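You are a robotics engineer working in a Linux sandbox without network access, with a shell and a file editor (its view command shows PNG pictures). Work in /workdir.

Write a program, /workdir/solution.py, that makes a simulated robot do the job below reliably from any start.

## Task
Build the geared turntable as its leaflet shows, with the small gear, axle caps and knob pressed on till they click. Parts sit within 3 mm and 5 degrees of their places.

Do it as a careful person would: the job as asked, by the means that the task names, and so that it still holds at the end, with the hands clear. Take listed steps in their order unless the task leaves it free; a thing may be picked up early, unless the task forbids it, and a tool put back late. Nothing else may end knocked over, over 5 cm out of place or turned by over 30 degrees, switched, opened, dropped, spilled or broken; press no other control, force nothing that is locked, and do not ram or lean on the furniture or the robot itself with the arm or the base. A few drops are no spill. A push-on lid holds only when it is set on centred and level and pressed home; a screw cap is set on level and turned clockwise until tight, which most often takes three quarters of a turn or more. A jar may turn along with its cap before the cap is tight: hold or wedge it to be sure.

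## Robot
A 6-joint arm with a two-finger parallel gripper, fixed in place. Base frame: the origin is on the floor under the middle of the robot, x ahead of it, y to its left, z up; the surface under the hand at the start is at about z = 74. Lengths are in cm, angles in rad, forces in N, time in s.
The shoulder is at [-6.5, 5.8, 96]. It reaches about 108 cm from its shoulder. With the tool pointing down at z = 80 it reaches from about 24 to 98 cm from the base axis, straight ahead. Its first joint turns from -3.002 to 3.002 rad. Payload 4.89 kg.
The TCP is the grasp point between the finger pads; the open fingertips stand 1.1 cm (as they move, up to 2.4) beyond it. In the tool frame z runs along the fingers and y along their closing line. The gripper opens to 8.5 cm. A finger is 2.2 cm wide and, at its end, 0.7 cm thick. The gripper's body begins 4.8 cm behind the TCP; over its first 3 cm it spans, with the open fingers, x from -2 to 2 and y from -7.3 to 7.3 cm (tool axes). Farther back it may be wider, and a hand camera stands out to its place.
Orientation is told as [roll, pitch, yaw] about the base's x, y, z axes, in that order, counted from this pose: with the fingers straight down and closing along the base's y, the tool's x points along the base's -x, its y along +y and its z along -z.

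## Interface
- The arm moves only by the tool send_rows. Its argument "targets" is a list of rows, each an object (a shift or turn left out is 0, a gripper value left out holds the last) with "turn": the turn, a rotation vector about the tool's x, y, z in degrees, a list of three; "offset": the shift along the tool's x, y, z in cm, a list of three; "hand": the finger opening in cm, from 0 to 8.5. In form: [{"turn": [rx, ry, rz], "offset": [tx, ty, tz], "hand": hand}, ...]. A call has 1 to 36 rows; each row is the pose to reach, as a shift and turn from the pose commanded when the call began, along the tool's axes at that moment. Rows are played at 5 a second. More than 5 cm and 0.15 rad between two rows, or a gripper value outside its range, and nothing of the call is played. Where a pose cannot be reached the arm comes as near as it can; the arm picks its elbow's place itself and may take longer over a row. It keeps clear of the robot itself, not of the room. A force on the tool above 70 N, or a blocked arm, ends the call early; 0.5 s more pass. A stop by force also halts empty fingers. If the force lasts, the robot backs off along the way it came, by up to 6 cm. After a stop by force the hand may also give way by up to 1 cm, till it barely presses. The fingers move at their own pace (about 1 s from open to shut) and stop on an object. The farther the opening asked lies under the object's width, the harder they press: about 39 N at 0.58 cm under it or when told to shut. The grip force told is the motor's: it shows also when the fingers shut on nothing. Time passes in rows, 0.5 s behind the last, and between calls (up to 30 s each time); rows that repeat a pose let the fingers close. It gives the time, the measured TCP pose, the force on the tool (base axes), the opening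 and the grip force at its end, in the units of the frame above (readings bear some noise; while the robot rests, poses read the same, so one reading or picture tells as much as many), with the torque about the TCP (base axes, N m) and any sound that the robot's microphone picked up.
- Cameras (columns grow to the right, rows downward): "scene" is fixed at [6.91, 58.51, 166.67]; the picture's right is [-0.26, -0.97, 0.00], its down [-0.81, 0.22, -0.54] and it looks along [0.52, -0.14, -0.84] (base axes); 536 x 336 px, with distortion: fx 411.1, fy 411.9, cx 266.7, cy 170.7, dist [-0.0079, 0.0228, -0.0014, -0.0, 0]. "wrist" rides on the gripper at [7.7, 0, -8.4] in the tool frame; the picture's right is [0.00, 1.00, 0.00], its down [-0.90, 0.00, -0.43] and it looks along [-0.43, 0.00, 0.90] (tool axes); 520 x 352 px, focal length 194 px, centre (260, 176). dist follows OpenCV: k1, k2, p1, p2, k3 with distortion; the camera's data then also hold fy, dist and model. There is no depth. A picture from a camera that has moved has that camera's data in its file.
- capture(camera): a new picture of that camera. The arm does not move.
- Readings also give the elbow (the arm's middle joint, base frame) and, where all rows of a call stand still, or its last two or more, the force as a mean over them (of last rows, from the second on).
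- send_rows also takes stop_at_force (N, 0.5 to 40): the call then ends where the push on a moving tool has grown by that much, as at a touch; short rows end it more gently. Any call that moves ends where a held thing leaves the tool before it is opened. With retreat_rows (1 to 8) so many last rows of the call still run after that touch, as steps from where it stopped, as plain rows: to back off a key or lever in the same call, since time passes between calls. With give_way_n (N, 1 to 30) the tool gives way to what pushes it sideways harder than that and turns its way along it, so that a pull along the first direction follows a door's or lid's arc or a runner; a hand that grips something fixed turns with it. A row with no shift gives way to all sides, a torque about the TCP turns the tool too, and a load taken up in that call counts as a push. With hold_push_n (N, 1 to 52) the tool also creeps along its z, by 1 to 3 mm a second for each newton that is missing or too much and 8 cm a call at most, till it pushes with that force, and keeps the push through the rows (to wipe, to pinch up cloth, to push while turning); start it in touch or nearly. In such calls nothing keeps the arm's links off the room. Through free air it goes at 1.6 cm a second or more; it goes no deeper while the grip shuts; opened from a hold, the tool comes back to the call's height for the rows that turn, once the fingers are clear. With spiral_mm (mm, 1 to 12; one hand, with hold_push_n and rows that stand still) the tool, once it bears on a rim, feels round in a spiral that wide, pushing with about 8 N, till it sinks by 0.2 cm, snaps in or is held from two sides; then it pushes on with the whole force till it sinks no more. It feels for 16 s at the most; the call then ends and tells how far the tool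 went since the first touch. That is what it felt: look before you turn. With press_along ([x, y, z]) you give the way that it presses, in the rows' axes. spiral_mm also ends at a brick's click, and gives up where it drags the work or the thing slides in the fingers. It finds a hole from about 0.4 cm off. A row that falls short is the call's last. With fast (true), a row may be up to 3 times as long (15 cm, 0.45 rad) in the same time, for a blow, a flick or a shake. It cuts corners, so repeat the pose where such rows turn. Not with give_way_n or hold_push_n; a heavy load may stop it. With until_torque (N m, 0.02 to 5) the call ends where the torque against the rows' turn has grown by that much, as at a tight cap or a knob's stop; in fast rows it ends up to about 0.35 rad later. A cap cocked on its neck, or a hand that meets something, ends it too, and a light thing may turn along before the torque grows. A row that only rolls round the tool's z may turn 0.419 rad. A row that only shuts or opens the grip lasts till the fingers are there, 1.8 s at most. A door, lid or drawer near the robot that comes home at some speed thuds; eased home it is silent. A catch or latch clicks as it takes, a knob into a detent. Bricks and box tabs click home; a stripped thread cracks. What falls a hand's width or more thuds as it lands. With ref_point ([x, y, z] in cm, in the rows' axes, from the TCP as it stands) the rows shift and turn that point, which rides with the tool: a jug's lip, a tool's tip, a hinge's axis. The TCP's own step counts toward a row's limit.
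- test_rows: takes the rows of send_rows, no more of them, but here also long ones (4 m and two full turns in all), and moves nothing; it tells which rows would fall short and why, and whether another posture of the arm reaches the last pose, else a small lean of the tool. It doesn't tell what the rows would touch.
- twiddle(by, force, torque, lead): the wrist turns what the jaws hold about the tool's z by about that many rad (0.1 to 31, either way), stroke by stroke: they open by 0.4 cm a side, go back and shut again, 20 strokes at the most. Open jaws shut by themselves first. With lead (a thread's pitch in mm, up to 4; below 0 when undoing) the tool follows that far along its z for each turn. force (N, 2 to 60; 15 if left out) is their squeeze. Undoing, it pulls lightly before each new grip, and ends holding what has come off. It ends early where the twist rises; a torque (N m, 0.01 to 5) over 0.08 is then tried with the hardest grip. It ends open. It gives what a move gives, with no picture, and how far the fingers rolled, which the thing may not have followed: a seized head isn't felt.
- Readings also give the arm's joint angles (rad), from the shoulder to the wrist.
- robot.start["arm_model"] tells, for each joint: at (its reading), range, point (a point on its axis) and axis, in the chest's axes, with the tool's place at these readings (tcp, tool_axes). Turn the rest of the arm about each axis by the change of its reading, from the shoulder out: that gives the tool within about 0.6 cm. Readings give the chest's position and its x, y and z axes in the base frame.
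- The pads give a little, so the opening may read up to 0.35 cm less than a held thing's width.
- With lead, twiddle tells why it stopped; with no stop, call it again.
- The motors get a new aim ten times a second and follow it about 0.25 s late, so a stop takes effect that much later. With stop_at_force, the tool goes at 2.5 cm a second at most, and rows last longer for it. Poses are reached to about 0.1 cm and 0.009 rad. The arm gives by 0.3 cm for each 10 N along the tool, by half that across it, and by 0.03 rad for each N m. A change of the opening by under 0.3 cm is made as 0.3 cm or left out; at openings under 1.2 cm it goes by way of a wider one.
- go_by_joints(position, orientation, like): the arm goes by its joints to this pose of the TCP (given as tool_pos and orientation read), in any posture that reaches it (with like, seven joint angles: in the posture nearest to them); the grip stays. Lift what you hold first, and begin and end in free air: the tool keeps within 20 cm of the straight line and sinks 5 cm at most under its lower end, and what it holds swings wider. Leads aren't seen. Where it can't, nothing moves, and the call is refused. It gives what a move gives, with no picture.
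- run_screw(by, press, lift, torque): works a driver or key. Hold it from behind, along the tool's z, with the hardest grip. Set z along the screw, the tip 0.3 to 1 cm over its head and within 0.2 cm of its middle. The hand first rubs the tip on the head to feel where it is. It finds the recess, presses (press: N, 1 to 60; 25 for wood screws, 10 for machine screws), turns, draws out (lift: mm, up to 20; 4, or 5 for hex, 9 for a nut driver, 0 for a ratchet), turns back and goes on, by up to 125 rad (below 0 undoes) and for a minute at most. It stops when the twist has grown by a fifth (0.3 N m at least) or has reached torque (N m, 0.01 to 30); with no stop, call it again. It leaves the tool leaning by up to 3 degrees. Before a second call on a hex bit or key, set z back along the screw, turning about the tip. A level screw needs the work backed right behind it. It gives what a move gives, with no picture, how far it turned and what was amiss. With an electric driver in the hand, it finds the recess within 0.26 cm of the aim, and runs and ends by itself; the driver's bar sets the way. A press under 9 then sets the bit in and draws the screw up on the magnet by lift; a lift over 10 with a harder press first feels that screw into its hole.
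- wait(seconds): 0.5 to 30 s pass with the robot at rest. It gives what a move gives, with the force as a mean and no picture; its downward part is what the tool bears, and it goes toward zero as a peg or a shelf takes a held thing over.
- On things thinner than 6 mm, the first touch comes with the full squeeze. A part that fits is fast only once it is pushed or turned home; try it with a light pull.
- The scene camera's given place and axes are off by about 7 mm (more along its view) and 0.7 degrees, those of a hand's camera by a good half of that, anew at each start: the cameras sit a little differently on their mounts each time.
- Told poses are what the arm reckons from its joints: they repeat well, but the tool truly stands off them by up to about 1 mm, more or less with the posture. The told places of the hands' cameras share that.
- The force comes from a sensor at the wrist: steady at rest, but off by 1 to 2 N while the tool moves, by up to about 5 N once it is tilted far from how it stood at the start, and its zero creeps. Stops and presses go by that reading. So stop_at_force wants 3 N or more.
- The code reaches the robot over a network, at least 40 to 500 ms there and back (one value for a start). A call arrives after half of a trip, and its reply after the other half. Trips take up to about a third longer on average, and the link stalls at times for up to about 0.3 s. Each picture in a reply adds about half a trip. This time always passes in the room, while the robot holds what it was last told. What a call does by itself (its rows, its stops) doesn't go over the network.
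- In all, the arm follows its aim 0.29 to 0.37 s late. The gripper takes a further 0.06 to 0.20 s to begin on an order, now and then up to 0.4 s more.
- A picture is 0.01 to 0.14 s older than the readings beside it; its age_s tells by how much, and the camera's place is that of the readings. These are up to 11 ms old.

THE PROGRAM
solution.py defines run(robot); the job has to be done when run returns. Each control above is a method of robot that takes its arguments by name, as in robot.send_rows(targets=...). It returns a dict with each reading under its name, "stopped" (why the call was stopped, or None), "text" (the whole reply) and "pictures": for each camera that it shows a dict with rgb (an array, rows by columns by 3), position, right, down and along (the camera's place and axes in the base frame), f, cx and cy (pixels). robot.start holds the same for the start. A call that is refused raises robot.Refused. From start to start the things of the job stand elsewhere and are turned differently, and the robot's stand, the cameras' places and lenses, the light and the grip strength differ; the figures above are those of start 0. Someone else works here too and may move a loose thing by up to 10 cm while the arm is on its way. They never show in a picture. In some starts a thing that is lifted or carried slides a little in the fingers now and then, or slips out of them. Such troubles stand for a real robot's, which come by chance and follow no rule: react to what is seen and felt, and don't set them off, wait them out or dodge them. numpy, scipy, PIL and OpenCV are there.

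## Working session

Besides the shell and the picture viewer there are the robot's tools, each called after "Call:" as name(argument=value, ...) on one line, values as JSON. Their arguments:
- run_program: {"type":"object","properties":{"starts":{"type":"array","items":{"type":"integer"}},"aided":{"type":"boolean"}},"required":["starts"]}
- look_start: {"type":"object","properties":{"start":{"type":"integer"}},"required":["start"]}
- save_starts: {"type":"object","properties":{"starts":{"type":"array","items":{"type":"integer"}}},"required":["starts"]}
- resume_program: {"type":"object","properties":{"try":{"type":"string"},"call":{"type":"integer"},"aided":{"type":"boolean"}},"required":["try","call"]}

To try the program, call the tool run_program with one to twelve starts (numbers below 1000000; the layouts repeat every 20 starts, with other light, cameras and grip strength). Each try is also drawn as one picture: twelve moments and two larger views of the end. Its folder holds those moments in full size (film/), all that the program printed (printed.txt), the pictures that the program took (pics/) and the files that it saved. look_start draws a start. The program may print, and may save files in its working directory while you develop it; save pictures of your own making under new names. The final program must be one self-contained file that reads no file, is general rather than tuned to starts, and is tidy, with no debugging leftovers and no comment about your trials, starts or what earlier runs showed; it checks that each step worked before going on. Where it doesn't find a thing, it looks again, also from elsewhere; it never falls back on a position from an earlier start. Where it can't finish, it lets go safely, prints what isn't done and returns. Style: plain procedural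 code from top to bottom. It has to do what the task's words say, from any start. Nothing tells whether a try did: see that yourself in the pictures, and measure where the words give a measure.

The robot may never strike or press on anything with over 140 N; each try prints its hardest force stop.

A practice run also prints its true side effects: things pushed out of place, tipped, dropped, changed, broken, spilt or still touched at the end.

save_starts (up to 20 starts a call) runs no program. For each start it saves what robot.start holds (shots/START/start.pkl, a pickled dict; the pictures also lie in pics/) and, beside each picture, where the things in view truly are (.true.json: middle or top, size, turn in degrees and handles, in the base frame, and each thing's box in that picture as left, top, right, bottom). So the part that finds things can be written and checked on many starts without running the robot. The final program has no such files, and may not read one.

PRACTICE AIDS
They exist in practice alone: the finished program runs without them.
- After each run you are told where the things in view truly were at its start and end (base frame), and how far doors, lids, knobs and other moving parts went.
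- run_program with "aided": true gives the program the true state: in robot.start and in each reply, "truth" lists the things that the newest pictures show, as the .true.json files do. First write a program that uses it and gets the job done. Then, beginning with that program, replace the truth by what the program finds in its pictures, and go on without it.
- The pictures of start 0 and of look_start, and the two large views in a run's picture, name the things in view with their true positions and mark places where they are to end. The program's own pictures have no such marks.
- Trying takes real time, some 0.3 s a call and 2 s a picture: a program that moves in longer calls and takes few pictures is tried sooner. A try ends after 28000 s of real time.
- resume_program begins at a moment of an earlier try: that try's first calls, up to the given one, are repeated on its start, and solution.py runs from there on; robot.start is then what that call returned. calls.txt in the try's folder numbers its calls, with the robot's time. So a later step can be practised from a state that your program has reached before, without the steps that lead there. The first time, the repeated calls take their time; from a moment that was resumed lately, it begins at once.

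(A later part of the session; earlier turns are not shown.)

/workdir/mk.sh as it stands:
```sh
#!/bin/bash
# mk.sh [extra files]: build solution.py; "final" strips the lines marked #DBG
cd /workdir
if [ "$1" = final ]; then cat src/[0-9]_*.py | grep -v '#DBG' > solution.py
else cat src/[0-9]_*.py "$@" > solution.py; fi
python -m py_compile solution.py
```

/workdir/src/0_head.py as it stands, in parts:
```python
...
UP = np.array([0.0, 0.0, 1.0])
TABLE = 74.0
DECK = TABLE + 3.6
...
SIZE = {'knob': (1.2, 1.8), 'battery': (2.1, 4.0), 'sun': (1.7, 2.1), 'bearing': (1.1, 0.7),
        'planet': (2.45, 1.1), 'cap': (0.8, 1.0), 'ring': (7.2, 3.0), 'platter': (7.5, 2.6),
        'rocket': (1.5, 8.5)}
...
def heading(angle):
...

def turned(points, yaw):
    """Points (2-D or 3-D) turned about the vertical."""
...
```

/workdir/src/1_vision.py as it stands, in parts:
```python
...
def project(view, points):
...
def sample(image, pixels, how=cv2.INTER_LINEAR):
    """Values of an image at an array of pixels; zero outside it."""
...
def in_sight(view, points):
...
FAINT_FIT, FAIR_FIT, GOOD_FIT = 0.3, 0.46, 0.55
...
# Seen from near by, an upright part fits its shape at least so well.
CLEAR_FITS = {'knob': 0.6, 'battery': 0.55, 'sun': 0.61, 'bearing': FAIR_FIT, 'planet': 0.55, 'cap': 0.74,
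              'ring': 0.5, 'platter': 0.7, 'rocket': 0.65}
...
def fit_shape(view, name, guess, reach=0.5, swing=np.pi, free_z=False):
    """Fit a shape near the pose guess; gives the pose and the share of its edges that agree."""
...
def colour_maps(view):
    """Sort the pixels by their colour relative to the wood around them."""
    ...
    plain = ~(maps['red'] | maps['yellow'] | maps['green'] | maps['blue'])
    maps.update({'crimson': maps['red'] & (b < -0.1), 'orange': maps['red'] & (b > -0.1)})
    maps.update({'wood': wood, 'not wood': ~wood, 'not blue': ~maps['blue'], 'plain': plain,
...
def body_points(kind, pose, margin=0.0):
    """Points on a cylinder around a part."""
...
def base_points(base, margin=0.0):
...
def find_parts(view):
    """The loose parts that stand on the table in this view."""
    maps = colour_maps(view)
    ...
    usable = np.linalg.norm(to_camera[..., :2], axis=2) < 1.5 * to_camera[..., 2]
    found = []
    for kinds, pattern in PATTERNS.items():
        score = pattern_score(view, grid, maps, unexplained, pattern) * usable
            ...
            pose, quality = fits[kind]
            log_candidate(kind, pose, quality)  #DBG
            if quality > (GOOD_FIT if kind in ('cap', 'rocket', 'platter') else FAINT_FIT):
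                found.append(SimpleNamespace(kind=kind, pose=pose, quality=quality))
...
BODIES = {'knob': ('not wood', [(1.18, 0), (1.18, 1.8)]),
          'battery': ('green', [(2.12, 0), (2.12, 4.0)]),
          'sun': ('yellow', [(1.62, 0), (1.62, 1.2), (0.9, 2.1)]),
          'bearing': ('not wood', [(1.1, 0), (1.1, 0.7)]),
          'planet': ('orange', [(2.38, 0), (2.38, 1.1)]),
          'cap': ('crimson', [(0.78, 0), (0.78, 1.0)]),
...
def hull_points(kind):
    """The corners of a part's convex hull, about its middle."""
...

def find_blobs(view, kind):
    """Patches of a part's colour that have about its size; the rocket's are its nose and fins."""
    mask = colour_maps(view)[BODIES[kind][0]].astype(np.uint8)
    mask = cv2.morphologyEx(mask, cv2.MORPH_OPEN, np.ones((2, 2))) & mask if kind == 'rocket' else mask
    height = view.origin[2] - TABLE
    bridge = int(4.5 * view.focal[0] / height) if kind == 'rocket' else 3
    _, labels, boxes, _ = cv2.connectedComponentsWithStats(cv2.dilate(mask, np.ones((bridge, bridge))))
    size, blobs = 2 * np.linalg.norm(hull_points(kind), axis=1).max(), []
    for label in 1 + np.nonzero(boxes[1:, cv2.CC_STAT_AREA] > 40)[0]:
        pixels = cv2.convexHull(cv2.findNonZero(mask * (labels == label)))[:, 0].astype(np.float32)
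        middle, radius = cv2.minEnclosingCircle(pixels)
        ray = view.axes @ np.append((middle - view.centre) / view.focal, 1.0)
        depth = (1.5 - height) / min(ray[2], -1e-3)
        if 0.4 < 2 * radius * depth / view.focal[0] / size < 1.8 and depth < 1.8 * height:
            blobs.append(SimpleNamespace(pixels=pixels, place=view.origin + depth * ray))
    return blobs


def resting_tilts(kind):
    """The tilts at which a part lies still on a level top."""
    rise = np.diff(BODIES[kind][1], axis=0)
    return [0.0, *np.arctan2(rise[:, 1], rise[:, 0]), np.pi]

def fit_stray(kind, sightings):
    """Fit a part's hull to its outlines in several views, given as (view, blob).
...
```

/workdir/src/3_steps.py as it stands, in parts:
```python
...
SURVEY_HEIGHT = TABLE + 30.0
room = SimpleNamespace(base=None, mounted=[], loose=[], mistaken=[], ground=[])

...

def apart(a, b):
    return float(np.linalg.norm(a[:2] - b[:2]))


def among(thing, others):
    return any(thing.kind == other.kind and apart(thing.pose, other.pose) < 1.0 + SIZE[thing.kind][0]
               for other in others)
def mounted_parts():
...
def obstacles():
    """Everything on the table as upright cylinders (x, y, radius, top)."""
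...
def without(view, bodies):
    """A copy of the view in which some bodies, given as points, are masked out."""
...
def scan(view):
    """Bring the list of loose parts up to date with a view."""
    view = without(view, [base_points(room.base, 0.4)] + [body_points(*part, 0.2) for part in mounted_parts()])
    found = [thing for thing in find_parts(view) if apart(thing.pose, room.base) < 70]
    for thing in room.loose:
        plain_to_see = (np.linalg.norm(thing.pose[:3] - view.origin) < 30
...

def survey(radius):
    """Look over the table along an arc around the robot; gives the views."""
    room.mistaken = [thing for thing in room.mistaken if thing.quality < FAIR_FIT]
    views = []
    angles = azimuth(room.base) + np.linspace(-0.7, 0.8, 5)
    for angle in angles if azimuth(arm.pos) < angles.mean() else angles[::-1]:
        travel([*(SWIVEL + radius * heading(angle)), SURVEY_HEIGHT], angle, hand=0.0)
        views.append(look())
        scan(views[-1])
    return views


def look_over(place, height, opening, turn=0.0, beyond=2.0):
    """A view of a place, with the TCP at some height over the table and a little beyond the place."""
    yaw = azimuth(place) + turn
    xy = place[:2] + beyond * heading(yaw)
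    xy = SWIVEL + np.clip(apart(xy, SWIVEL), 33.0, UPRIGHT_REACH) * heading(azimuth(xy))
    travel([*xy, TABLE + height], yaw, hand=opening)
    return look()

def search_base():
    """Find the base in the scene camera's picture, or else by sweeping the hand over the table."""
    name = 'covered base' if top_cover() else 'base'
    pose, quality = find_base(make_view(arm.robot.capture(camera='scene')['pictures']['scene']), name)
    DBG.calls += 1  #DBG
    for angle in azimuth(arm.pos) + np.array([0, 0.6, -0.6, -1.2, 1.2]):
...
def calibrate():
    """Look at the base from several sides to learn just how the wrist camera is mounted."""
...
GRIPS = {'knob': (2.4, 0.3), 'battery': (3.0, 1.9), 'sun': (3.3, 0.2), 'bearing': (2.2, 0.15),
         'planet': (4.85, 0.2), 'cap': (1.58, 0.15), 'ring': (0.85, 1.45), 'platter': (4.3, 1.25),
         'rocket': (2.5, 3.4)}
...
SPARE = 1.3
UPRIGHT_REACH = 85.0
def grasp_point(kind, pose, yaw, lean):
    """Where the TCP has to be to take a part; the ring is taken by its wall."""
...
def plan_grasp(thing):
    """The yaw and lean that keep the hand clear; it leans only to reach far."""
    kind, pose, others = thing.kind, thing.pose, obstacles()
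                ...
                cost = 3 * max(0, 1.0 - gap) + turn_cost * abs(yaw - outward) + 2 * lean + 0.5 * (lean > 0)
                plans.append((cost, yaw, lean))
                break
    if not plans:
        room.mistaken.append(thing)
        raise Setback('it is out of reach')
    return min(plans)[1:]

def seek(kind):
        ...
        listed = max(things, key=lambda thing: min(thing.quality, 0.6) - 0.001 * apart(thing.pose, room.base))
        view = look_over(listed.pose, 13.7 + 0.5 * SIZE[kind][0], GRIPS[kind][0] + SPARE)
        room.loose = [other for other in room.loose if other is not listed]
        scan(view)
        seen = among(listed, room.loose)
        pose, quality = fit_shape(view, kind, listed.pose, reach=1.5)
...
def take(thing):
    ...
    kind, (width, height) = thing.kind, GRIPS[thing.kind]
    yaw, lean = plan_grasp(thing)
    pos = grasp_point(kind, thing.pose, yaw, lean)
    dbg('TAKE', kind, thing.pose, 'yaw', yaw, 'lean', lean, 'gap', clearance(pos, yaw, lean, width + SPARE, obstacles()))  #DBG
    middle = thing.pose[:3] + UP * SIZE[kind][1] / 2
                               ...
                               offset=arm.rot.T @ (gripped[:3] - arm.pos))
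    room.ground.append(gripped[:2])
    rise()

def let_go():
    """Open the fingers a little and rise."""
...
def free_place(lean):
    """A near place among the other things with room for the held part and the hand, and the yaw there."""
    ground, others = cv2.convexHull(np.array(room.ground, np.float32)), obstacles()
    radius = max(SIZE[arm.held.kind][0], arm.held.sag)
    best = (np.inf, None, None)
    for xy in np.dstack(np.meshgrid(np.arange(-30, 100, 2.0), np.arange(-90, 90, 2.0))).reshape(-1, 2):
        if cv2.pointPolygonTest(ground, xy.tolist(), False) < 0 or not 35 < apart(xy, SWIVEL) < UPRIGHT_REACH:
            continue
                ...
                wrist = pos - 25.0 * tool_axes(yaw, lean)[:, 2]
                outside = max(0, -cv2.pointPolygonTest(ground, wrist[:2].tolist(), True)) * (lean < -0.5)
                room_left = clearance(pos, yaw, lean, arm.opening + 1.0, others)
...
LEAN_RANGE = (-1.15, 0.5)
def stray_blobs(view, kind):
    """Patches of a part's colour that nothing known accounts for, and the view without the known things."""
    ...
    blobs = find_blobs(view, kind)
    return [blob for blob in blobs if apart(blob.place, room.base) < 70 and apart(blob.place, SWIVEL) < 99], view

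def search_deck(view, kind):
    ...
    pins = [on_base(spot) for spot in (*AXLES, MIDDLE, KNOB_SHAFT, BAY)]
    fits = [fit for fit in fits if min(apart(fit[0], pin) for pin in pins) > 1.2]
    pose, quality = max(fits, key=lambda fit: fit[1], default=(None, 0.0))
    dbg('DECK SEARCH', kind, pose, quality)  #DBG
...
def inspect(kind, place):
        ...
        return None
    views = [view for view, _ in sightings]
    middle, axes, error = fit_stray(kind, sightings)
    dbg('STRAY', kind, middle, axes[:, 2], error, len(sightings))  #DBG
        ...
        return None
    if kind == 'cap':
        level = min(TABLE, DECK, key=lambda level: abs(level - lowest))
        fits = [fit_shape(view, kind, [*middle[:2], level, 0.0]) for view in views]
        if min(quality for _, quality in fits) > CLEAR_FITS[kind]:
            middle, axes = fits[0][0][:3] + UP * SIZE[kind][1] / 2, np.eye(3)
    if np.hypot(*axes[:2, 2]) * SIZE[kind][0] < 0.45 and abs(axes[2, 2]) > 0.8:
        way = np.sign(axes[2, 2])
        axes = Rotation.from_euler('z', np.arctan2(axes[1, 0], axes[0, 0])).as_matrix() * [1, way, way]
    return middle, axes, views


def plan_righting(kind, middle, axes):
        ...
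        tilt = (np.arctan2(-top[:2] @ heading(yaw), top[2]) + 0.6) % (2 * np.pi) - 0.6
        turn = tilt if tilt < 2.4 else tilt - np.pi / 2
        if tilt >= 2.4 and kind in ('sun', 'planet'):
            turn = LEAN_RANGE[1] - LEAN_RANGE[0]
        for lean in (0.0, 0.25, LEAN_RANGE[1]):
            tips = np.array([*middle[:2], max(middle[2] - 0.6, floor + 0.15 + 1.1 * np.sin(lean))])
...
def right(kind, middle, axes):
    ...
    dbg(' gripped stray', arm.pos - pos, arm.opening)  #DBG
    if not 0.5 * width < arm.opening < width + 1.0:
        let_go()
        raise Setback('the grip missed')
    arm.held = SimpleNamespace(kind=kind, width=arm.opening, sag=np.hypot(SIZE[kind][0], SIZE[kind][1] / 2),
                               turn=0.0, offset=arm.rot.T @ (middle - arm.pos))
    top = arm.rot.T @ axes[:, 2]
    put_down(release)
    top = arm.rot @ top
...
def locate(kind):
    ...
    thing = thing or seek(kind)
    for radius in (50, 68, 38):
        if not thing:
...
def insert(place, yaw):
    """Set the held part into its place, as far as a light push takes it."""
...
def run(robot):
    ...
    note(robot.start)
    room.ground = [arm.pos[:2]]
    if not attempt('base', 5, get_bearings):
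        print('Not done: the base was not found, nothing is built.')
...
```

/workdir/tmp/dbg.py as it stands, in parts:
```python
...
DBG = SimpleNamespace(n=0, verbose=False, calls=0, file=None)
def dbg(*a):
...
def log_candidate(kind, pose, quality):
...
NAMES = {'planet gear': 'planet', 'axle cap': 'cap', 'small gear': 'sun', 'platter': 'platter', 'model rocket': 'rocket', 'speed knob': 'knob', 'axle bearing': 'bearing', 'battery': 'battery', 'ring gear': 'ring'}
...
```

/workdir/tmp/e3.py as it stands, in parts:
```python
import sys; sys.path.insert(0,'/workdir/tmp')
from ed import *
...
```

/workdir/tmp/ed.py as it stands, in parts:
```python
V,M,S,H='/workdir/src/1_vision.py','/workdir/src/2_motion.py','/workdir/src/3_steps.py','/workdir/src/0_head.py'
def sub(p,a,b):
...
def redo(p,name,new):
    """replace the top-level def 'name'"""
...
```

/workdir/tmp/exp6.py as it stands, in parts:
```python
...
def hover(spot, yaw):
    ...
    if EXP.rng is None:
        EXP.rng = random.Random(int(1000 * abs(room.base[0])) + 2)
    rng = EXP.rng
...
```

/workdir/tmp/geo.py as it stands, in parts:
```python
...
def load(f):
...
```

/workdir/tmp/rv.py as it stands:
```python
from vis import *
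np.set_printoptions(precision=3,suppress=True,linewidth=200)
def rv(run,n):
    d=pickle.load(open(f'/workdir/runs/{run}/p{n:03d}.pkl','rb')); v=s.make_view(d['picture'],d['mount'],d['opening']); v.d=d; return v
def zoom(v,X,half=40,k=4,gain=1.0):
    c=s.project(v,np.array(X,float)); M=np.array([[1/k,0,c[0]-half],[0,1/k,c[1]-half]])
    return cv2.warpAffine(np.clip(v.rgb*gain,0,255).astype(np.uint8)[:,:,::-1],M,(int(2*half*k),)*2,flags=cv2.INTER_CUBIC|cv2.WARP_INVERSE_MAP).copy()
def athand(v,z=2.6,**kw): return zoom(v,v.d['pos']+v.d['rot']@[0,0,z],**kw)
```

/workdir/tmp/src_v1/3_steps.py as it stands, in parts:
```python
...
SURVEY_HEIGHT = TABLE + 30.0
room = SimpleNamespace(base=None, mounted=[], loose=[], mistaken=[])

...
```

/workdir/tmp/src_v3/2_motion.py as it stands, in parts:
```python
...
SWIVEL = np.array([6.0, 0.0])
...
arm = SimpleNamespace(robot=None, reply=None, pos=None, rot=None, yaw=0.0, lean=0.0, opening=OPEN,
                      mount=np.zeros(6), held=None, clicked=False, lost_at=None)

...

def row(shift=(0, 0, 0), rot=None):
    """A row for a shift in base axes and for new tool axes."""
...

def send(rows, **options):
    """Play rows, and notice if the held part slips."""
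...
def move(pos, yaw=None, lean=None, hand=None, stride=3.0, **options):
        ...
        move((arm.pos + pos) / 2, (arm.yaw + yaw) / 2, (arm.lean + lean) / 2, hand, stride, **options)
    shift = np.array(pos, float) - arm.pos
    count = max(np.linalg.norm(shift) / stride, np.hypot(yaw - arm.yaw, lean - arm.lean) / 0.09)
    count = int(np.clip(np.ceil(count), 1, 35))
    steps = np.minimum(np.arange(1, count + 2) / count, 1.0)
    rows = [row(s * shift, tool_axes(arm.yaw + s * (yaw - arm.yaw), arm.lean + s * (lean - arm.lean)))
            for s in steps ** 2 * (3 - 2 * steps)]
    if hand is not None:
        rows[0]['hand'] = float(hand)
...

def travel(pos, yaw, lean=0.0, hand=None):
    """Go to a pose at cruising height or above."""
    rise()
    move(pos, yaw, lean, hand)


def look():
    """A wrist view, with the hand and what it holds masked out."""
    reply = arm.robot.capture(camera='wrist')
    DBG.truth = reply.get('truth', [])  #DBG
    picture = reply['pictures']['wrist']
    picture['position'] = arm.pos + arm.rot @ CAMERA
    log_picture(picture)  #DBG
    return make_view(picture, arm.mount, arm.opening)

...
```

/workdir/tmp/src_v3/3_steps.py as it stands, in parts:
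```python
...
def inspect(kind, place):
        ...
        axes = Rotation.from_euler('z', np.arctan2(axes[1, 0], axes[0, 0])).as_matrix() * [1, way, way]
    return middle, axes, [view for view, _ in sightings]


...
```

```bash
cd /workdir && cat > tmp/e4.py <<'EOF'
import sys; sys.path.insert(0,'/workdir/tmp')
from ed import *
sub(V,"{'crimson': maps['red'] & (b < -0.1), 'orange'","{'crimson': (a > 0.45) & (b < 0.08), 'orange'")
sub(S,"""    if kind == 'cap':
        level = min(TABLE, DECK, key=lambda level: abs(level - lowest))
        fits = [fit_shape(view, kind, [*middle[:2], level, 0.0]) for view in views]
        if min(quality for _, quality in fits) > CLEAR_FITS[kind]:
            middle, axes = fits[0][0][:3] + UP * SIZE[kind][1] / 2, np.eye(3)
""","")
sub(S,"""    views = [view for view, _ in sightings]
    middle, axes, error""","""    middle, axes, error""")
sub(S,"    return middle, axes, views\n","    return middle, axes, [view for view, _ in sightings]\n")
EOF
python tmp/e4.py; ./mk.sh tmp/dbg.py; cd tmp; cat > t_rock.py <<'EOF'
import os; os.environ['OMP_NUM_THREADS']='1'
from rv import *
import re,glob
from multiprocessing import Pool
cases=[]
for run in sorted(glob.glob('/workdir/runs/01[89]_*')+glob.glob('/workdir/runs/02*_*')):
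    r=run.split('/')[-1]; L=open(run+'/log.txt').read().split('\n')
    for i,l in enumerate(L):
        if not l.startswith('STRAY rocket'): continue
        X=np.array(re.search(r'\[(.*?)\]',l).group(1).split(),float)
        ns=[int(re.search(r'picture (\d+)',x).group(1)) for x in L[:i] if x.startswith('   picture')][-3:]
        cases.append((r,ns,X))
def one(c):
    r,ns,X=c; vs=[rv(r,n) for n in ns]
    T=[t for v in vs for t in v.d['truth'] or [] if t['name']=='model rocket']
    if not T: return None
    T=T[0]; out=[]
    for col in ('red','crimson'):
        s.BODIES['rocket']=(col,s.BODIES['rocket'][1]); S=[]
        for v in vs:
            s.room.base=v.d['base']; s.room.mounted=v.d['mounted']; s.room.loose=[]
            b,w=s.stray_blobs(v,'rocket'); b=[x for x in b if s.apart(x.place,X)<6.5]
            if b: S.append((w,min(b,key=lambda x:s.apart(x.place,X))))
        if len(S)<2: out.append('none'); continue
        m,a,e=s.fit_stray('rocket',S)
        out.append(f'{len(S)} {np.degrees(np.arccos(a[2,2])):.0f} {(m-T["centre"]).round(1)} e{e:.2f} |')
    return f"{r} {ns[0]} tilt {T['tilt']} z {T['centre'][2]} | "+' '.join(out)
with Pool(os.cpu_count()) as p: R=[x for x in p.map(one,cases) if x]
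print('\n'.join(R))
ims=[zoom(rv('020_start15',n),[51.5,41.5,83],half=60,k=3) for n in [c[1] for c in cases if c[0]=='020_start15'][0]]
cv2.imwrite('q1.png',np.hstack(ims))
EOF
timeout 570 python t_rock.py
```

```text
018_start16 153 tilt 94 z 75.3 | 3 102 [ 0.1 -0.   0.5] e0.58 | 3 102 [ 0.1 -0.   0.3] e0.95 |
018_start16 156 tilt 0 z 78.3 | 3 0 [ 0.  -0.1 -0.4] e0.61 | none
019_start14 155 tilt 94 z 75.3 | 3 107 [-0.1  0.2  0.6] e0.84 | 3 110 [-0.1  0.3  0.8] e0.91 |
019_start14 158 tilt 0 z 78.3 | 3 1 [ 0.  -0.  -0.2] e0.62 | 3 1 [ 0.  -0.  -0.2] e0.62 |
019_start18 227 tilt 94 z 75.3 | 3 98 [ 0.  -0.1  0.6] e0.74 | 3 100 [ 0.  -0.1  0.5] e0.96 |
019_start18 230 tilt 0 z 78.3 | 3 1 [ 0.  -0.  -0.3] e0.63 | 3 1 [-0.  -0.  -0.3] e1.03 |
020_start15 226 tilt 90 z 83.7 | 2 168 [ 1.4  1.8 -1.8] e1.47 | 3 132 [-0.4  0.2 -2. ] e2.11 |
020_start15 288 tilt 91 z 83.7 | 2 156 [ 2.9  1.3 -1.5] e1.40 | 2 163 [ 2.3  0.7 -2. ] e1.39 |
020_start15 344 tilt 91 z 83.7 | 2 160 [ 2.1  1.1 -1.8] e1.41 | 2 158 [ 2.3  1.1 -1.9] e1.45 |
020_start15 347 tilt 91 z 83.7 | 3 94 [-0.  -0.   0.2] e1.26 | 2 169 [ 5.2 -1.1 -7.9] e1.70 |
020_start15 350 tilt 0 z 78.3 | 3 1 [ 0.1 -0.1 -0.2] e0.67 | 3 0 [ 0.1 -0.1 -0.1] e0.65 |
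020_start7 161 tilt 94 z 75.3 | 3 105 [-0.   0.1  0.7] e0.79 | 3 109 [-0.1  0.2  0.7] e0.82 |
020_start7 164 tilt 0 z 78.3 | 3 0 [ 0.  -0.  -0.3] e0.65 | 3 1 [ 0.  -0.  -0.3] e0.69 |
```

View /workdir/tmp/q1.png

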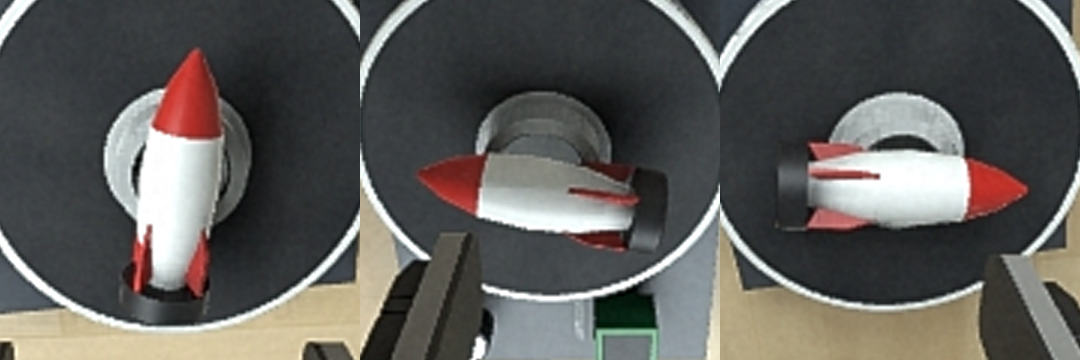

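```bash
cd /workdir; grep -h "out of reach, approached" runs/018_start17/log.txt runs/019_start1[579]/log.txt runs/020_start15/log.txt runs/020_start3/log.txt | sed 's/F \[.*w /w /; s/out of reach, approached as far as the arm can//' | awk '{print $3,$4,$5,$6,$7,$8,$10, $(NF-12), $(NF-11),$(NF-10),$(NF-9),$(NF-8),$(NF-7)}' | awk 'NR%6==0' | cut -c1-140; cd tmp; cat > t_surv.py <<'EOF'
import os; os.environ['OMP_NUM_THREADS']='1'
from rv import *
import re,glob,json
from multiprocessing import Pool
runs={}
for run in sorted(glob.glob('/workdir/runs/01[568]_*')): runs[int(run.split('start')[1])]=run.split('/')[-1]
def one(k):
    r=runs[k]; L=open(f'/workdir/runs/{r}/log.txt').read().split('\n')
    i=max(j for j,l in enumerate(L) if l.startswith('CAL '))
    ns=[int(re.search(r'picture (\d+)',x).group(1)) for x in L[i:] if x.startswith('   picture')][:5]
    out=[]; allT=[]
    vs=[rv(r,n) for n in ns]
    for v in vs: allT+=[t for t in v.d['truth'] if t['name'] in s.NAMES]
    for v in vs:
        s.room.base=v.d['base']
        w=s.without(v,[s.base_points(s.room.base,0.4)])
        for f in s.find_parts(w):
            real=any(s.NAMES[t['name']]==f.kind and s.apart(np.array(t['centre']),f.pose)<1.5 for t in allT)
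            out.append((k,f.kind,f.pose,f.quality,real,v.d['pos']))
    return k,out,allT,s.room.base
with Pool(2) as p: R=p.map(one,sorted(runs))
pickle.dump(R,open('surv.pkl','wb'))
for kind in s.SIZE:
    a=[o[3] for _,out,_,_ in R for o in out if o[1]==kind and o[4]]; b=[o[3] for _,out,_,_ in R for o in out if o[1]==kind and not o[4]]
    print(kind,len(a),np.percentile(a,[0,10,50]).round(2),'phantoms',len(b),np.sort(b)[::-1][:8].round(2))
EOF
timeout 570 python t_surv.py
```

```text
[11.61, 30.64, 87.54] [-0.002, 0.0, 1.186] 9: arm would meet the robot's body;
[19.47, 24.3, 88.31] [-0.006, 0.002, 0.993] 1: arm would meet the robot's body;
[21.96, 28.81, 93.92] [0.002, 0.002, 1.066] 15: arm would meet the robot's body;
[10.48, 38.46, 103.26] [0.003, -0.002, 1.492] 1: arm would meet the robot's body;
[10.17, 38.63, 103.22] [0.004, -0.004, 1.487] 1: arm would meet the robot's body;
[7.5, 38.53, 103.54] [-0.004, 0.002, 1.536] 1: cm and 0.017 rad)", 'stops so
[23.42, 33.2, 104.0] [0.002, 0.0, 1.087] 1: cm and 0.017 rad)", 'stops so
[23.36, 33.11, 104.0] [0.002, 0.0, 1.087] 1: cm and 0.017 rad)", 'stops so
[8.89, 38.56, 102.9] [0.003, -0.003, 1.512] 1: cm and 0.035 rad)", 'stops so
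[23.65, 32.95, 104.04] [-0.002, -0.002, 1.075] 1: cm and 0.017 rad)", 'stops so
[6.94, 38.42, 102.97] [0.0, 0.002, 1.538] 1: cm and 0.017 rad)", 'stops so
[23.44, 33.25, 104.0] [-0.001, 0.0, 1.082] 1: cm and 0.035 rad)", 'stops so
[23.28, 33.31, 103.83] [-0.002, 0.0, 1.091] 1: cm and 0.017 rad)", 'stops so
[23.47, 33.2, 104.03] [-0.002, 0.0, 1.086] 1: cm and 0.017 rad)", 'stops so
knob 77 [0.47 0.65 0.75] phantoms 70 [1.   0.79 0.78 0.76 0.71 0.67 0.66 0.66]
battery 64 [0.41 0.46 0.6 ] phantoms 2 [0.42 0.32]
sun 60 [0.32 0.42 0.62] phantoms 0 []
bearing 164 [0.36 0.51 0.67] phantoms 64 [0.55 0.55 0.53 0.51 0.51 0.5  0.5  0.5 ]
planet 174 [0.41 0.55 0.65] phantoms 0 []
cap 172 [0.77 0.97 1.  ] phantoms 8 [0.75 0.71 0.69 0.67 0.62 0.62 0.58 0.56]
ring 36 [0.65 0.67 0.74] phantoms 0 []
platter 41 [0.99 1.   1.  ] phantoms 0 []
rocket 43 [0.67 0.98 1.  ] phantoms 1 [0.6]
```

```bash
cd /workdir/tmp && cat > t_surv2.py <<'EOF'
from rv import *
R=pickle.load(open('surv.pkl','rb'))
for k,out,T,base in R:
    P=np.array([t['centre'][:2] for t in T]+list(s.base_points(base)[:,:2]),np.float32); H=cv2.convexHull(P)
    az=np.array([s.azimuth(p) for p in P])-s.azimuth(base)
    ph=[(o[1][:4],o[2][:2].round(),round(o[3],2),round(float(np.linalg.norm(P-o[2][:2],axis=1).min())),round(-cv2.pointPolygonTest(H,o[2][:2].tolist(),True))) for o in out if not o[4] and o[3]>0.55]
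    C=np.array([o[2][:2] for o in out if o[1] not in('knob','bearing') and o[3]>(0.75 if o[1]=='cap' else .5)]+list(s.base_points(base)[:,:2]),np.float32); H2=cv2.convexHull(C)
    far=max(-cv2.pointPolygonTest(H2,p.tolist(),True) for p in P)
    print(k,'az',az.min().round(2),az.max().round(2),'dark beyond coloured hull',round(far),ph)
EOF
python t_surv2.py | sed 's/array//g'
```

```text
0 az -0.53 0.43 dark beyond coloured hull 11 [('rock', ([36., 59.]), 0.6, 1, 1)]
1 az -0.34 0.7 dark beyond coloured hull 16 [('knob', ([71., 64.]), 0.57, 7, 5)]
2 az -0.53 0.45 dark beyond coloured hull 2 [('cap', ([81., 42.]), 0.75, 2, 0), ('knob', ([76., 22.]), 0.66, 0, -13), ('knob', ([76., 22.]), 0.76, 0, -13)]
3 az -0.61 0.5 dark beyond coloured hull 8 [('knob', ([ 5., 80.]), 0.71, 27, 27)]
4 az -0.84 0.54 dark beyond coloured hull 13 []
5 az -0.63 0.52 dark beyond coloured hull 3 []
6 az -0.32 0.89 dark beyond coloured hull 1 []
7 az -0.56 0.57 dark beyond coloured hull 6 []
8 az -0.37 0.72 dark beyond coloured hull 20 [('knob', ([74.,  6.]), 0.67, 0, 0), ('bear', ([87., 47.]), 0.55, 18, 11)]
9 az -0.39 0.62 dark beyond coloured hull 12 [('knob', ([81., 53.]), 0.59, 19, 13)]
10 az -0.56 0.76 dark beyond coloured hull 0 [('knob', ([-8., 60.]), 0.56, 29, 29)]
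11 az -0.31 0.8 dark beyond coloured hull 0 []
12 az -0.18 0.88 dark beyond coloured hull 13 [('cap', ([56., 48.]), 0.56, 1, -13)]
13 az -0.42 0.56 dark beyond coloured hull 3 []
14 az -0.49 0.74 dark beyond coloured hull 15 [('cap', ([64., 55.]), 0.71, 1, 1), ('cap', ([48., 69.]), 0.62, 1, 0), ('cap', ([48., 69.]), 0.62, 1, 0), ('cap', ([47., 68.]), 0.58, 1, -1)]
15 az -0.55 0.61 dark beyond coloured hull 17 [('knob', ([16., 29.]), 0.6, 19, 19), ('knob', ([69., 50.]), 1.0, 0, 0), ('knob', ([71., 66.]), 0.6, 14, 12)]
16 az -0.45 0.56 dark beyond coloured hull 1 [('knob', ([-17.,  64.]), 0.79, 43, 43)]
17 az -0.3 0.74 dark beyond coloured hull 7 [('cap', ([ 58., -46.]), 0.67, 2, -15)]
18 az -0.34 1.08 dark beyond coloured hull 7 [('knob', ([51., 55.]), 0.66, 0, -9), ('knob', ([37., -5.]), 0.57, 16, 9), ('knob', ([ 57., -77.]), 0.78, 65, 65)]
19 az -0.22 0.78 dark beyond coloured hull 18 [('cap', ([64., 47.]), 0.69, 2, -10), ('knob', ([37., -5.]), 0.57, 24, 23)]
```

```bash
cd /workdir/tmp && cat > t_surv3.py <<'EOF'
import os; os.environ['OMP_NUM_THREADS']='1'
from rv import *
import re,glob,json
from multiprocessing import Pool
R=pickle.load(open('surv.pkl','rb'))
runs={}
for run in sorted(glob.glob('/workdir/runs/01[568]_*')): runs[int(run.split('start')[1])]=run.split('/')[-1]
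def one(x):
    k,out,T,base=x
    r=runs[k]; L=open(f'/workdir/runs/{r}/log.txt').read().split('\n')
    i=max(j for j,l in enumerate(L) if l.startswith('CAL '))
    ns=[int(re.search(r'picture (\d+)',x).group(1)) for x in L[i:] if x.startswith('   picture')][:5]
    res=[]
    P=np.array([t['centre'][:2] for t in T])
    for n in ns:
        v=rv(r,n); w=s.without(v,[s.base_points(base,0.4)]); m=s.colour_maps(w)
        blobs=s.find_blobs(w,'knob')
        for o in out:
            if o[1] in('knob','bearing') and np.allclose(o[5],v.d['pos']):
                real=np.linalg.norm(P-o[2][:2],axis=1).min()<2
                pts=np.array([[*(o[2][:2]+rr*s.heading(a)),74.5] for rr in(2.6,3.2,3.8) for a in np.arange(24)*np.pi/12])
                px=s.project(w,pts); fr=s.sample(w.free.astype(np.float32),px); wd=s.sample(m['wood'],px)
                res.append((real,o[3],wd.sum()/max(fr.sum(),1),min([s.apart(b.place,o[2]) for b in blobs]+[9])<1.5,k,o[2][:2].round()))
    return res
with Pool(2) as p: A=sum(p.map(one,R),[])
for real in (True,False):
    a=[x for x in A if x[0]==real]
    print(real,len(a),'wood',np.percentile([x[2] for x in a],[0,2,5,10,25,50,75,90,100]).round(2),'blob',np.mean([x[3] for x in a]))
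print([x[1:] for x in A if not x[0] and x[2]>.8 and x[3] and x[1]>.4])
print([x[1:] for x in A if x[0] and (x[2]<.8 or not x[3])])
EOF
timeout 570 python t_surv3.py | sed 's/array//g; s/np.float[0-9]*//g; s/np.True_/T/g; s/np.False_/F/g; s/\(\.[0-9][0-9]\)[0-9]*/\1/g'
```

```text
True 255 wood [0.83 0.89 0.97 0.98 1.   1.   1.   1.   1.  ] blob 0.96
False 120 wood [0.3  0.39 0.51 0.54 0.61 0.7  0.77 0.85 0.97] blob 0.02
[]
[(0.51, (1.0), False, 2, ([88., 30.])), (0.33, (1.0), False, 4, ([87., 44.])), (0.45, (0.86), False, 4, ([44., 53.])), (0.43, (0.86), False, 4, ([44., 53.])), (0.62, (1.0), False, 7, ([29., 80.])), (0.4, (0.82), False, 7, ([20., 57.])), (0.36, (0.83), False, 7, ([19., 57.])), (0.66, (1.0), False, 8, ([74.,  6.])), (0.53, (1.0), False, 15, ([69., 50.])), (0.79, (0.91), False, 19, ([45., 30.]))]
```

```bash
cd /workdir && cat > tmp/e5.py <<'EOF'
import sys; sys.path.insert(0,'/workdir/tmp')
from ed import *
# vision
sub(V,"'bearing': FAIR_FIT, 'planet'","'bearing': 0.55, 'planet'")
sub(V,"""            log_candidate(kind, pose, quality)  #DBG
""","""            if len(kinds) > 1 and all(apart(blob.place, pose) > 1.5 for blob in dark_blobs):
                quality = min(quality, FAINT_FIT + 0.1 * quality)
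""")
sub(V,"""    found = []
    for kinds, pattern""","""    found, dark_blobs = [], find_blobs(view, 'knob')
    for kinds, pattern""")
sub(V,'''    """The loose parts that stand on the table in this view."""''','''    """The loose parts that stand on the table in this view; a dark one counts little unless it stands alone."""''')
redo(V,'find_blobs','''
def find_blobs(view, kind):
    """Patches of a part's colour that have about its size; the rocket's are its nose and fins."""
    maps, colour = colour_maps(view), BODIES[kind][0]
    mask = maps[colour].astype(np.uint8)
    mask = cv2.morphologyEx(mask, cv2.MORPH_OPEN, np.ones((2, 2))) & mask if kind == 'rocket' else mask
    height = view.origin[2] - TABLE
    bridge = int(7.0 * view.focal[0] / height) if kind == 'rocket' else 3
    _, labels, boxes, _ = cv2.connectedComponentsWithStats(cv2.dilate(mask, np.ones((bridge, bridge))))
    size, blobs = 2 * np.linalg.norm(hull_points(kind), axis=1).max(), []
    for label in 1 + np.nonzero(boxes[1:, cv2.CC_STAT_AREA] > 40)[0]:
        patch = mask * (labels == label)
        if colour == 'not wood' and maps['plain'][patch > 0].mean() < 0.6:
            continue
        pixels = cv2.convexHull(cv2.findNonZero(patch))[:, 0].astype(np.float32)
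        middle, radius = cv2.minEnclosingCircle(pixels)
        ray = view.axes @ np.append((middle - view.centre) / view.focal, 1.0)
        depth = (1.5 - height) / min(ray[2], -1e-3)
        if 0.4 < 2 * radius * depth / view.focal[0] / size < 1.8 and depth < 1.8 * height:
            blobs.append(SimpleNamespace(pixels=pixels, place=view.origin + depth * ray))
    return blobs
''')
# apart goes to the head
sub(S,'''def apart(a, b):
    return float(np.linalg.norm(a[:2] - b[:2]))


''','')
sub(H,'''def turned(points, yaw):''','''def apart(a, b):
    """The level distance between two places."""
    return float(np.linalg.norm(a[:2] - b[:2]))


def turned(points, yaw):''')
# motion
sub(M,"held=None, clicked=False, lost_at=None)","held=None, clicked=False, lost_at=None, ground=[])")
sub(M,'''def row(shift''','''def off_ground(xy, *more):
    """How far a place lies outside the part of the table over which the kit is spread."""
    hull = cv2.convexHull(np.array([*arm.ground, *more], np.float32))
    return -cv2.pointPolygonTest(hull, (float(xy[0]), float(xy[1])), True)


def row(shift''')
sub(M,'''def send(rows''','''def path(pos, yaw, lean, shares):
    """Rows at some shares of the straight way to a pose."""
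    return [row(s * (pos - arm.pos), tool_axes(arm.yaw + s * (yaw - arm.yaw), arm.lean + s * (lean - arm.lean)))
            for s in shares]


def best_plan(plans):
    """The cheapest of some plans (cost, TCP, yaw, lean, ...) that keeps the arm off the robot's body, or None."""
    while plans:
        _, pos, yaw, lean, *more = min(plans, key=lambda plan: plan[0])
        rows = path(pos, yaw, lean, (0.25, 0.5, 0.75, 1.0))
        if apart(pos, SWIVEL) > 45 or not arm.robot.test_rows(targets=rows).get('would fall short'):
            return pos, yaw, lean, *more
        dbg(' UNREACHABLE', pos, yaw, lean)  #DBG
        plans = [plan for plan in plans if plan[3] != lean or abs(plan[2] - yaw) > 0.2]
    return None


def send(rows''')
sub(M,'''    shift = np.array(pos, float) - arm.pos
    count = max(np.linalg.norm(shift) / stride, np.hypot(yaw - arm.yaw, lean - arm.lean) / 0.09)
''','''    count = max(np.linalg.norm(pos - arm.pos) / stride, np.hypot(yaw - arm.yaw, lean - arm.lean) / 0.09)
''')
sub(M,'''    rows = [row(s * shift, tool_axes(arm.yaw + s * (yaw - arm.yaw), arm.lean + s * (lean - arm.lean)))
            for s in steps ** 2 * (3 - 2 * steps)]
''','''    rows = path(pos, yaw, lean, steps ** 2 * (3 - 2 * steps))
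''')
redo(M,'travel','''
def travel(pos, yaw, lean=0.0, hand=None):
    """Go to a pose at cruising height or above; away from the kit there may be walls, so go by touch."""
    rise()
    if off_ground(pos, SWIVEL) < 5.0:
        move(pos, yaw, lean, hand)
        return
    before = arm.pos, arm.yaw, arm.lean
    dbg('BY TOUCH', pos, off_ground(pos, SWIVEL))  #DBG
    move(pos, yaw, lean, hand, stop_at_force=10)
    if arm.reply['stopped']:
        move(*before)
        raise Setback('something is in the way')
''')
# steps
sub(S,"mistaken=[], ground=[])","mistaken=[])")
sub(S,"found = [thing for thing in find_parts(view) if apart(thing.pose, room.base) < 70]",
 "found = [thing for thing in find_parts(view)\n             if off_ground(thing.pose) < (35 if thing.quality > FAIR_FIT else 12) and apart(thing.pose, SWIVEL) < 110]")
redo(S,'survey','''
def survey(radius):
    """Look over the table along an arc around the robot, as far to each side as parts lie; gives the views."""
    room.mistaken = [thing for thing in room.mistaken if thing.quality < FAIR_FIT]
    views = []
    for way in (1, -1):
        angle = azimuth(room.base) + (0.05 if way > 0 else -0.3)
        while True:
            travel([*(SWIVEL + radius * heading(angle)), SURVEY_HEIGHT], angle, hand=0.0)
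            views.append(look())
            scan(views[-1])
            arm.ground += [thing.pose[:2] for thing in room.loose if thing.quality > 0.5]
            left = max(way * (azimuth(xy) - angle) for xy in arm.ground)
            if left < 0.1:
                break
            angle += way * min(left, 0.38)
    return views
''')
sub(S,"plans.append((cost, yaw, lean))","plans.append((cost, pos, yaw, lean))")
sub(S,'''    if not plans:
        room.mistaken.append(thing)
        raise Setback('it is out of reach')
    return min(plans)[1:]''','''    plan = best_plan(plans)
    if not plan:
        room.mistaken.append(thing)
        raise Setback('it is out of reach')
    return plan''')
sub(S,'"""The yaw and lean that keep the hand clear; it leans only to reach far."""','"""The pose of the tool that keeps the hand clear; it leans only to reach far."""')
sub(S,'''    yaw, lean = plan_grasp(thing)
    pos = grasp_point(kind, thing.pose, yaw, lean)
''','''    pos, yaw, lean = plan_grasp(thing)
''')
sub(S,'''        view = look_over(listed.pose, 13.7 + 0.5 * SIZE[kind][0], GRIPS[kind][0] + SPARE)
        room.loose = [other for other in room.loose if other is not listed]
''','''        room.loose = [other for other in room.loose if other is not listed]
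        view = look_over(listed.pose, 13.7 + 0.5 * SIZE[kind][0], GRIPS[kind][0] + SPARE)
''')
sub(S,"    room.ground.append(gripped[:2])\n","    arm.ground.append(gripped[:2])\n")
sub(S,"    ground, others = cv2.convexHull(np.array(room.ground, np.float32)), obstacles()\n    radius = max(SIZE[arm.held.kind][0], arm.held.sag)","    others, radius = obstacles(), max(SIZE[arm.held.kind][0], arm.held.sag)")
sub(S,"if cv2.pointPolygonTest(ground, xy.tolist(), False) < 0 or not 35 < apart(xy, SWIVEL) < UPRIGHT_REACH:","if not 42 < apart(xy, SWIVEL) < UPRIGHT_REACH or off_ground(xy) > 0:")
sub(S,"outside = max(0, -cv2.pointPolygonTest(ground, wrist[:2].tolist(), True)) * (lean < -0.5)","outside = max(0, off_ground(wrist)) * (lean < -0.5)")
sub(S,"if apart(blob.place, room.base) < 70 and apart(blob.place, SWIVEL) < 99], view","if off_ground(blob.place) < 25 and apart(blob.place, SWIVEL) < 99], view")
sub(S,'''    fits = [fit for fit in fits if min(apart(fit[0], pin) for pin in pins) > 1.2]
''','''    fits = [(pose, quality) for pose, quality in fits if min(apart(pose, pin) for pin in pins) > 1.2
            and all(apart(pose, place) > SIZE[other][0] + 0.8 for other, place in mounted_parts())
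            and in_sight(view, body_points(kind, pose)).mean() > 0.6]
''')
sub(S,'''        turn = tilt if tilt < 2.4 else tilt - np.pi / 2
        if tilt >= 2.4 and kind in ('sun', 'planet'):
            turn = LEAN_RANGE[1] - LEAN_RANGE[0]
''','''        turn = tilt if tilt < 2.4 else tilt - (1.5 if kind in ('sun', 'planet') else np.pi / 2)
''')
sub(S,'''    if not plans:
        raise Setback('it has fallen out of reach')
    return min(plans, key=lambda plan: plan[0])[1:]''','''    plan = best_plan(plans)
    if not plan:
        raise Setback('it has fallen out of reach')
    return plan''')
sub(S,'''    if not 0.5 * width < arm.opening < width + 1.0:
        let_go()
        raise Setback('the grip missed')
''','''    gripped = 0.5 * width < arm.opening < width + 0.5
    offset, top = arm.rot.T @ (middle - arm.pos), arm.rot.T @ axes[:, 2]
    if gripped:
        shift_by(0.8 * UP, stride=0.2, stop_at_force=8)
    if not gripped or arm.reply['stopped']:
        let_go()
        raise Setback('it is stuck' if gripped else 'the grip missed')
''')
sub(S,'''turn=0.0, offset=arm.rot.T @ (middle - arm.pos))
    top = arm.rot.T @ axes[:, 2]
''','''turn=0.0, offset=offset)
''')
sub(S,"for radius in (50, 68, 38):","for radius in (50, 68, 42):")
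sub(S,'''    search_base()
    calibrate()
    survey(50)
    room.ground += [*base_points(room.base)[:, :2], *(thing.pose[:2] for thing in room.loose if thing.quality > 0.7)]
''','''    search_base()
    arm.ground += list(base_points(room.base)[:4, :2])
    calibrate()
    survey(50)
''')
sub(S,"    room.ground = [arm.pos[:2]]\n","    arm.ground = [arm.pos[:2]]\n")
EOF
python tmp/e5.py; grep -n "room.ground" src/*; sed -i 's/abs(room.base\[0\])) + 2)/abs(room.base[0])) + 3)/' tmp/exp6.py; ./mk.sh tmp/dbg.py; grep -h "would fall short" runs/*/printed.txt runs/*/log.txt | head -3 | cut -c1-400
```

```text
{'stopped': None, 'text': 'would fall short: row 2 (row 2: joint 3 at its end (1 is at the shoulder); short by 11.8 cm and 0.0 rad; no clear posture reaches the last pose from here)', 'would fall short': 'row 2 (row 2: joint 3 at its end (1 is at the shoulder); short by 11.8 cm and 0.0 rad; no clear posture reaches the last pose from here)', 'truth': [{'name': 'turntable base', 'centre': [62.7, 40
```

```bash
cd /workdir && sed -i "s/'it is stuck' if gripped/'it cannot be lifted' if gripped/" src/3_steps.py && ./mk.sh tmp/dbg.py
```

```text
(no output)
```

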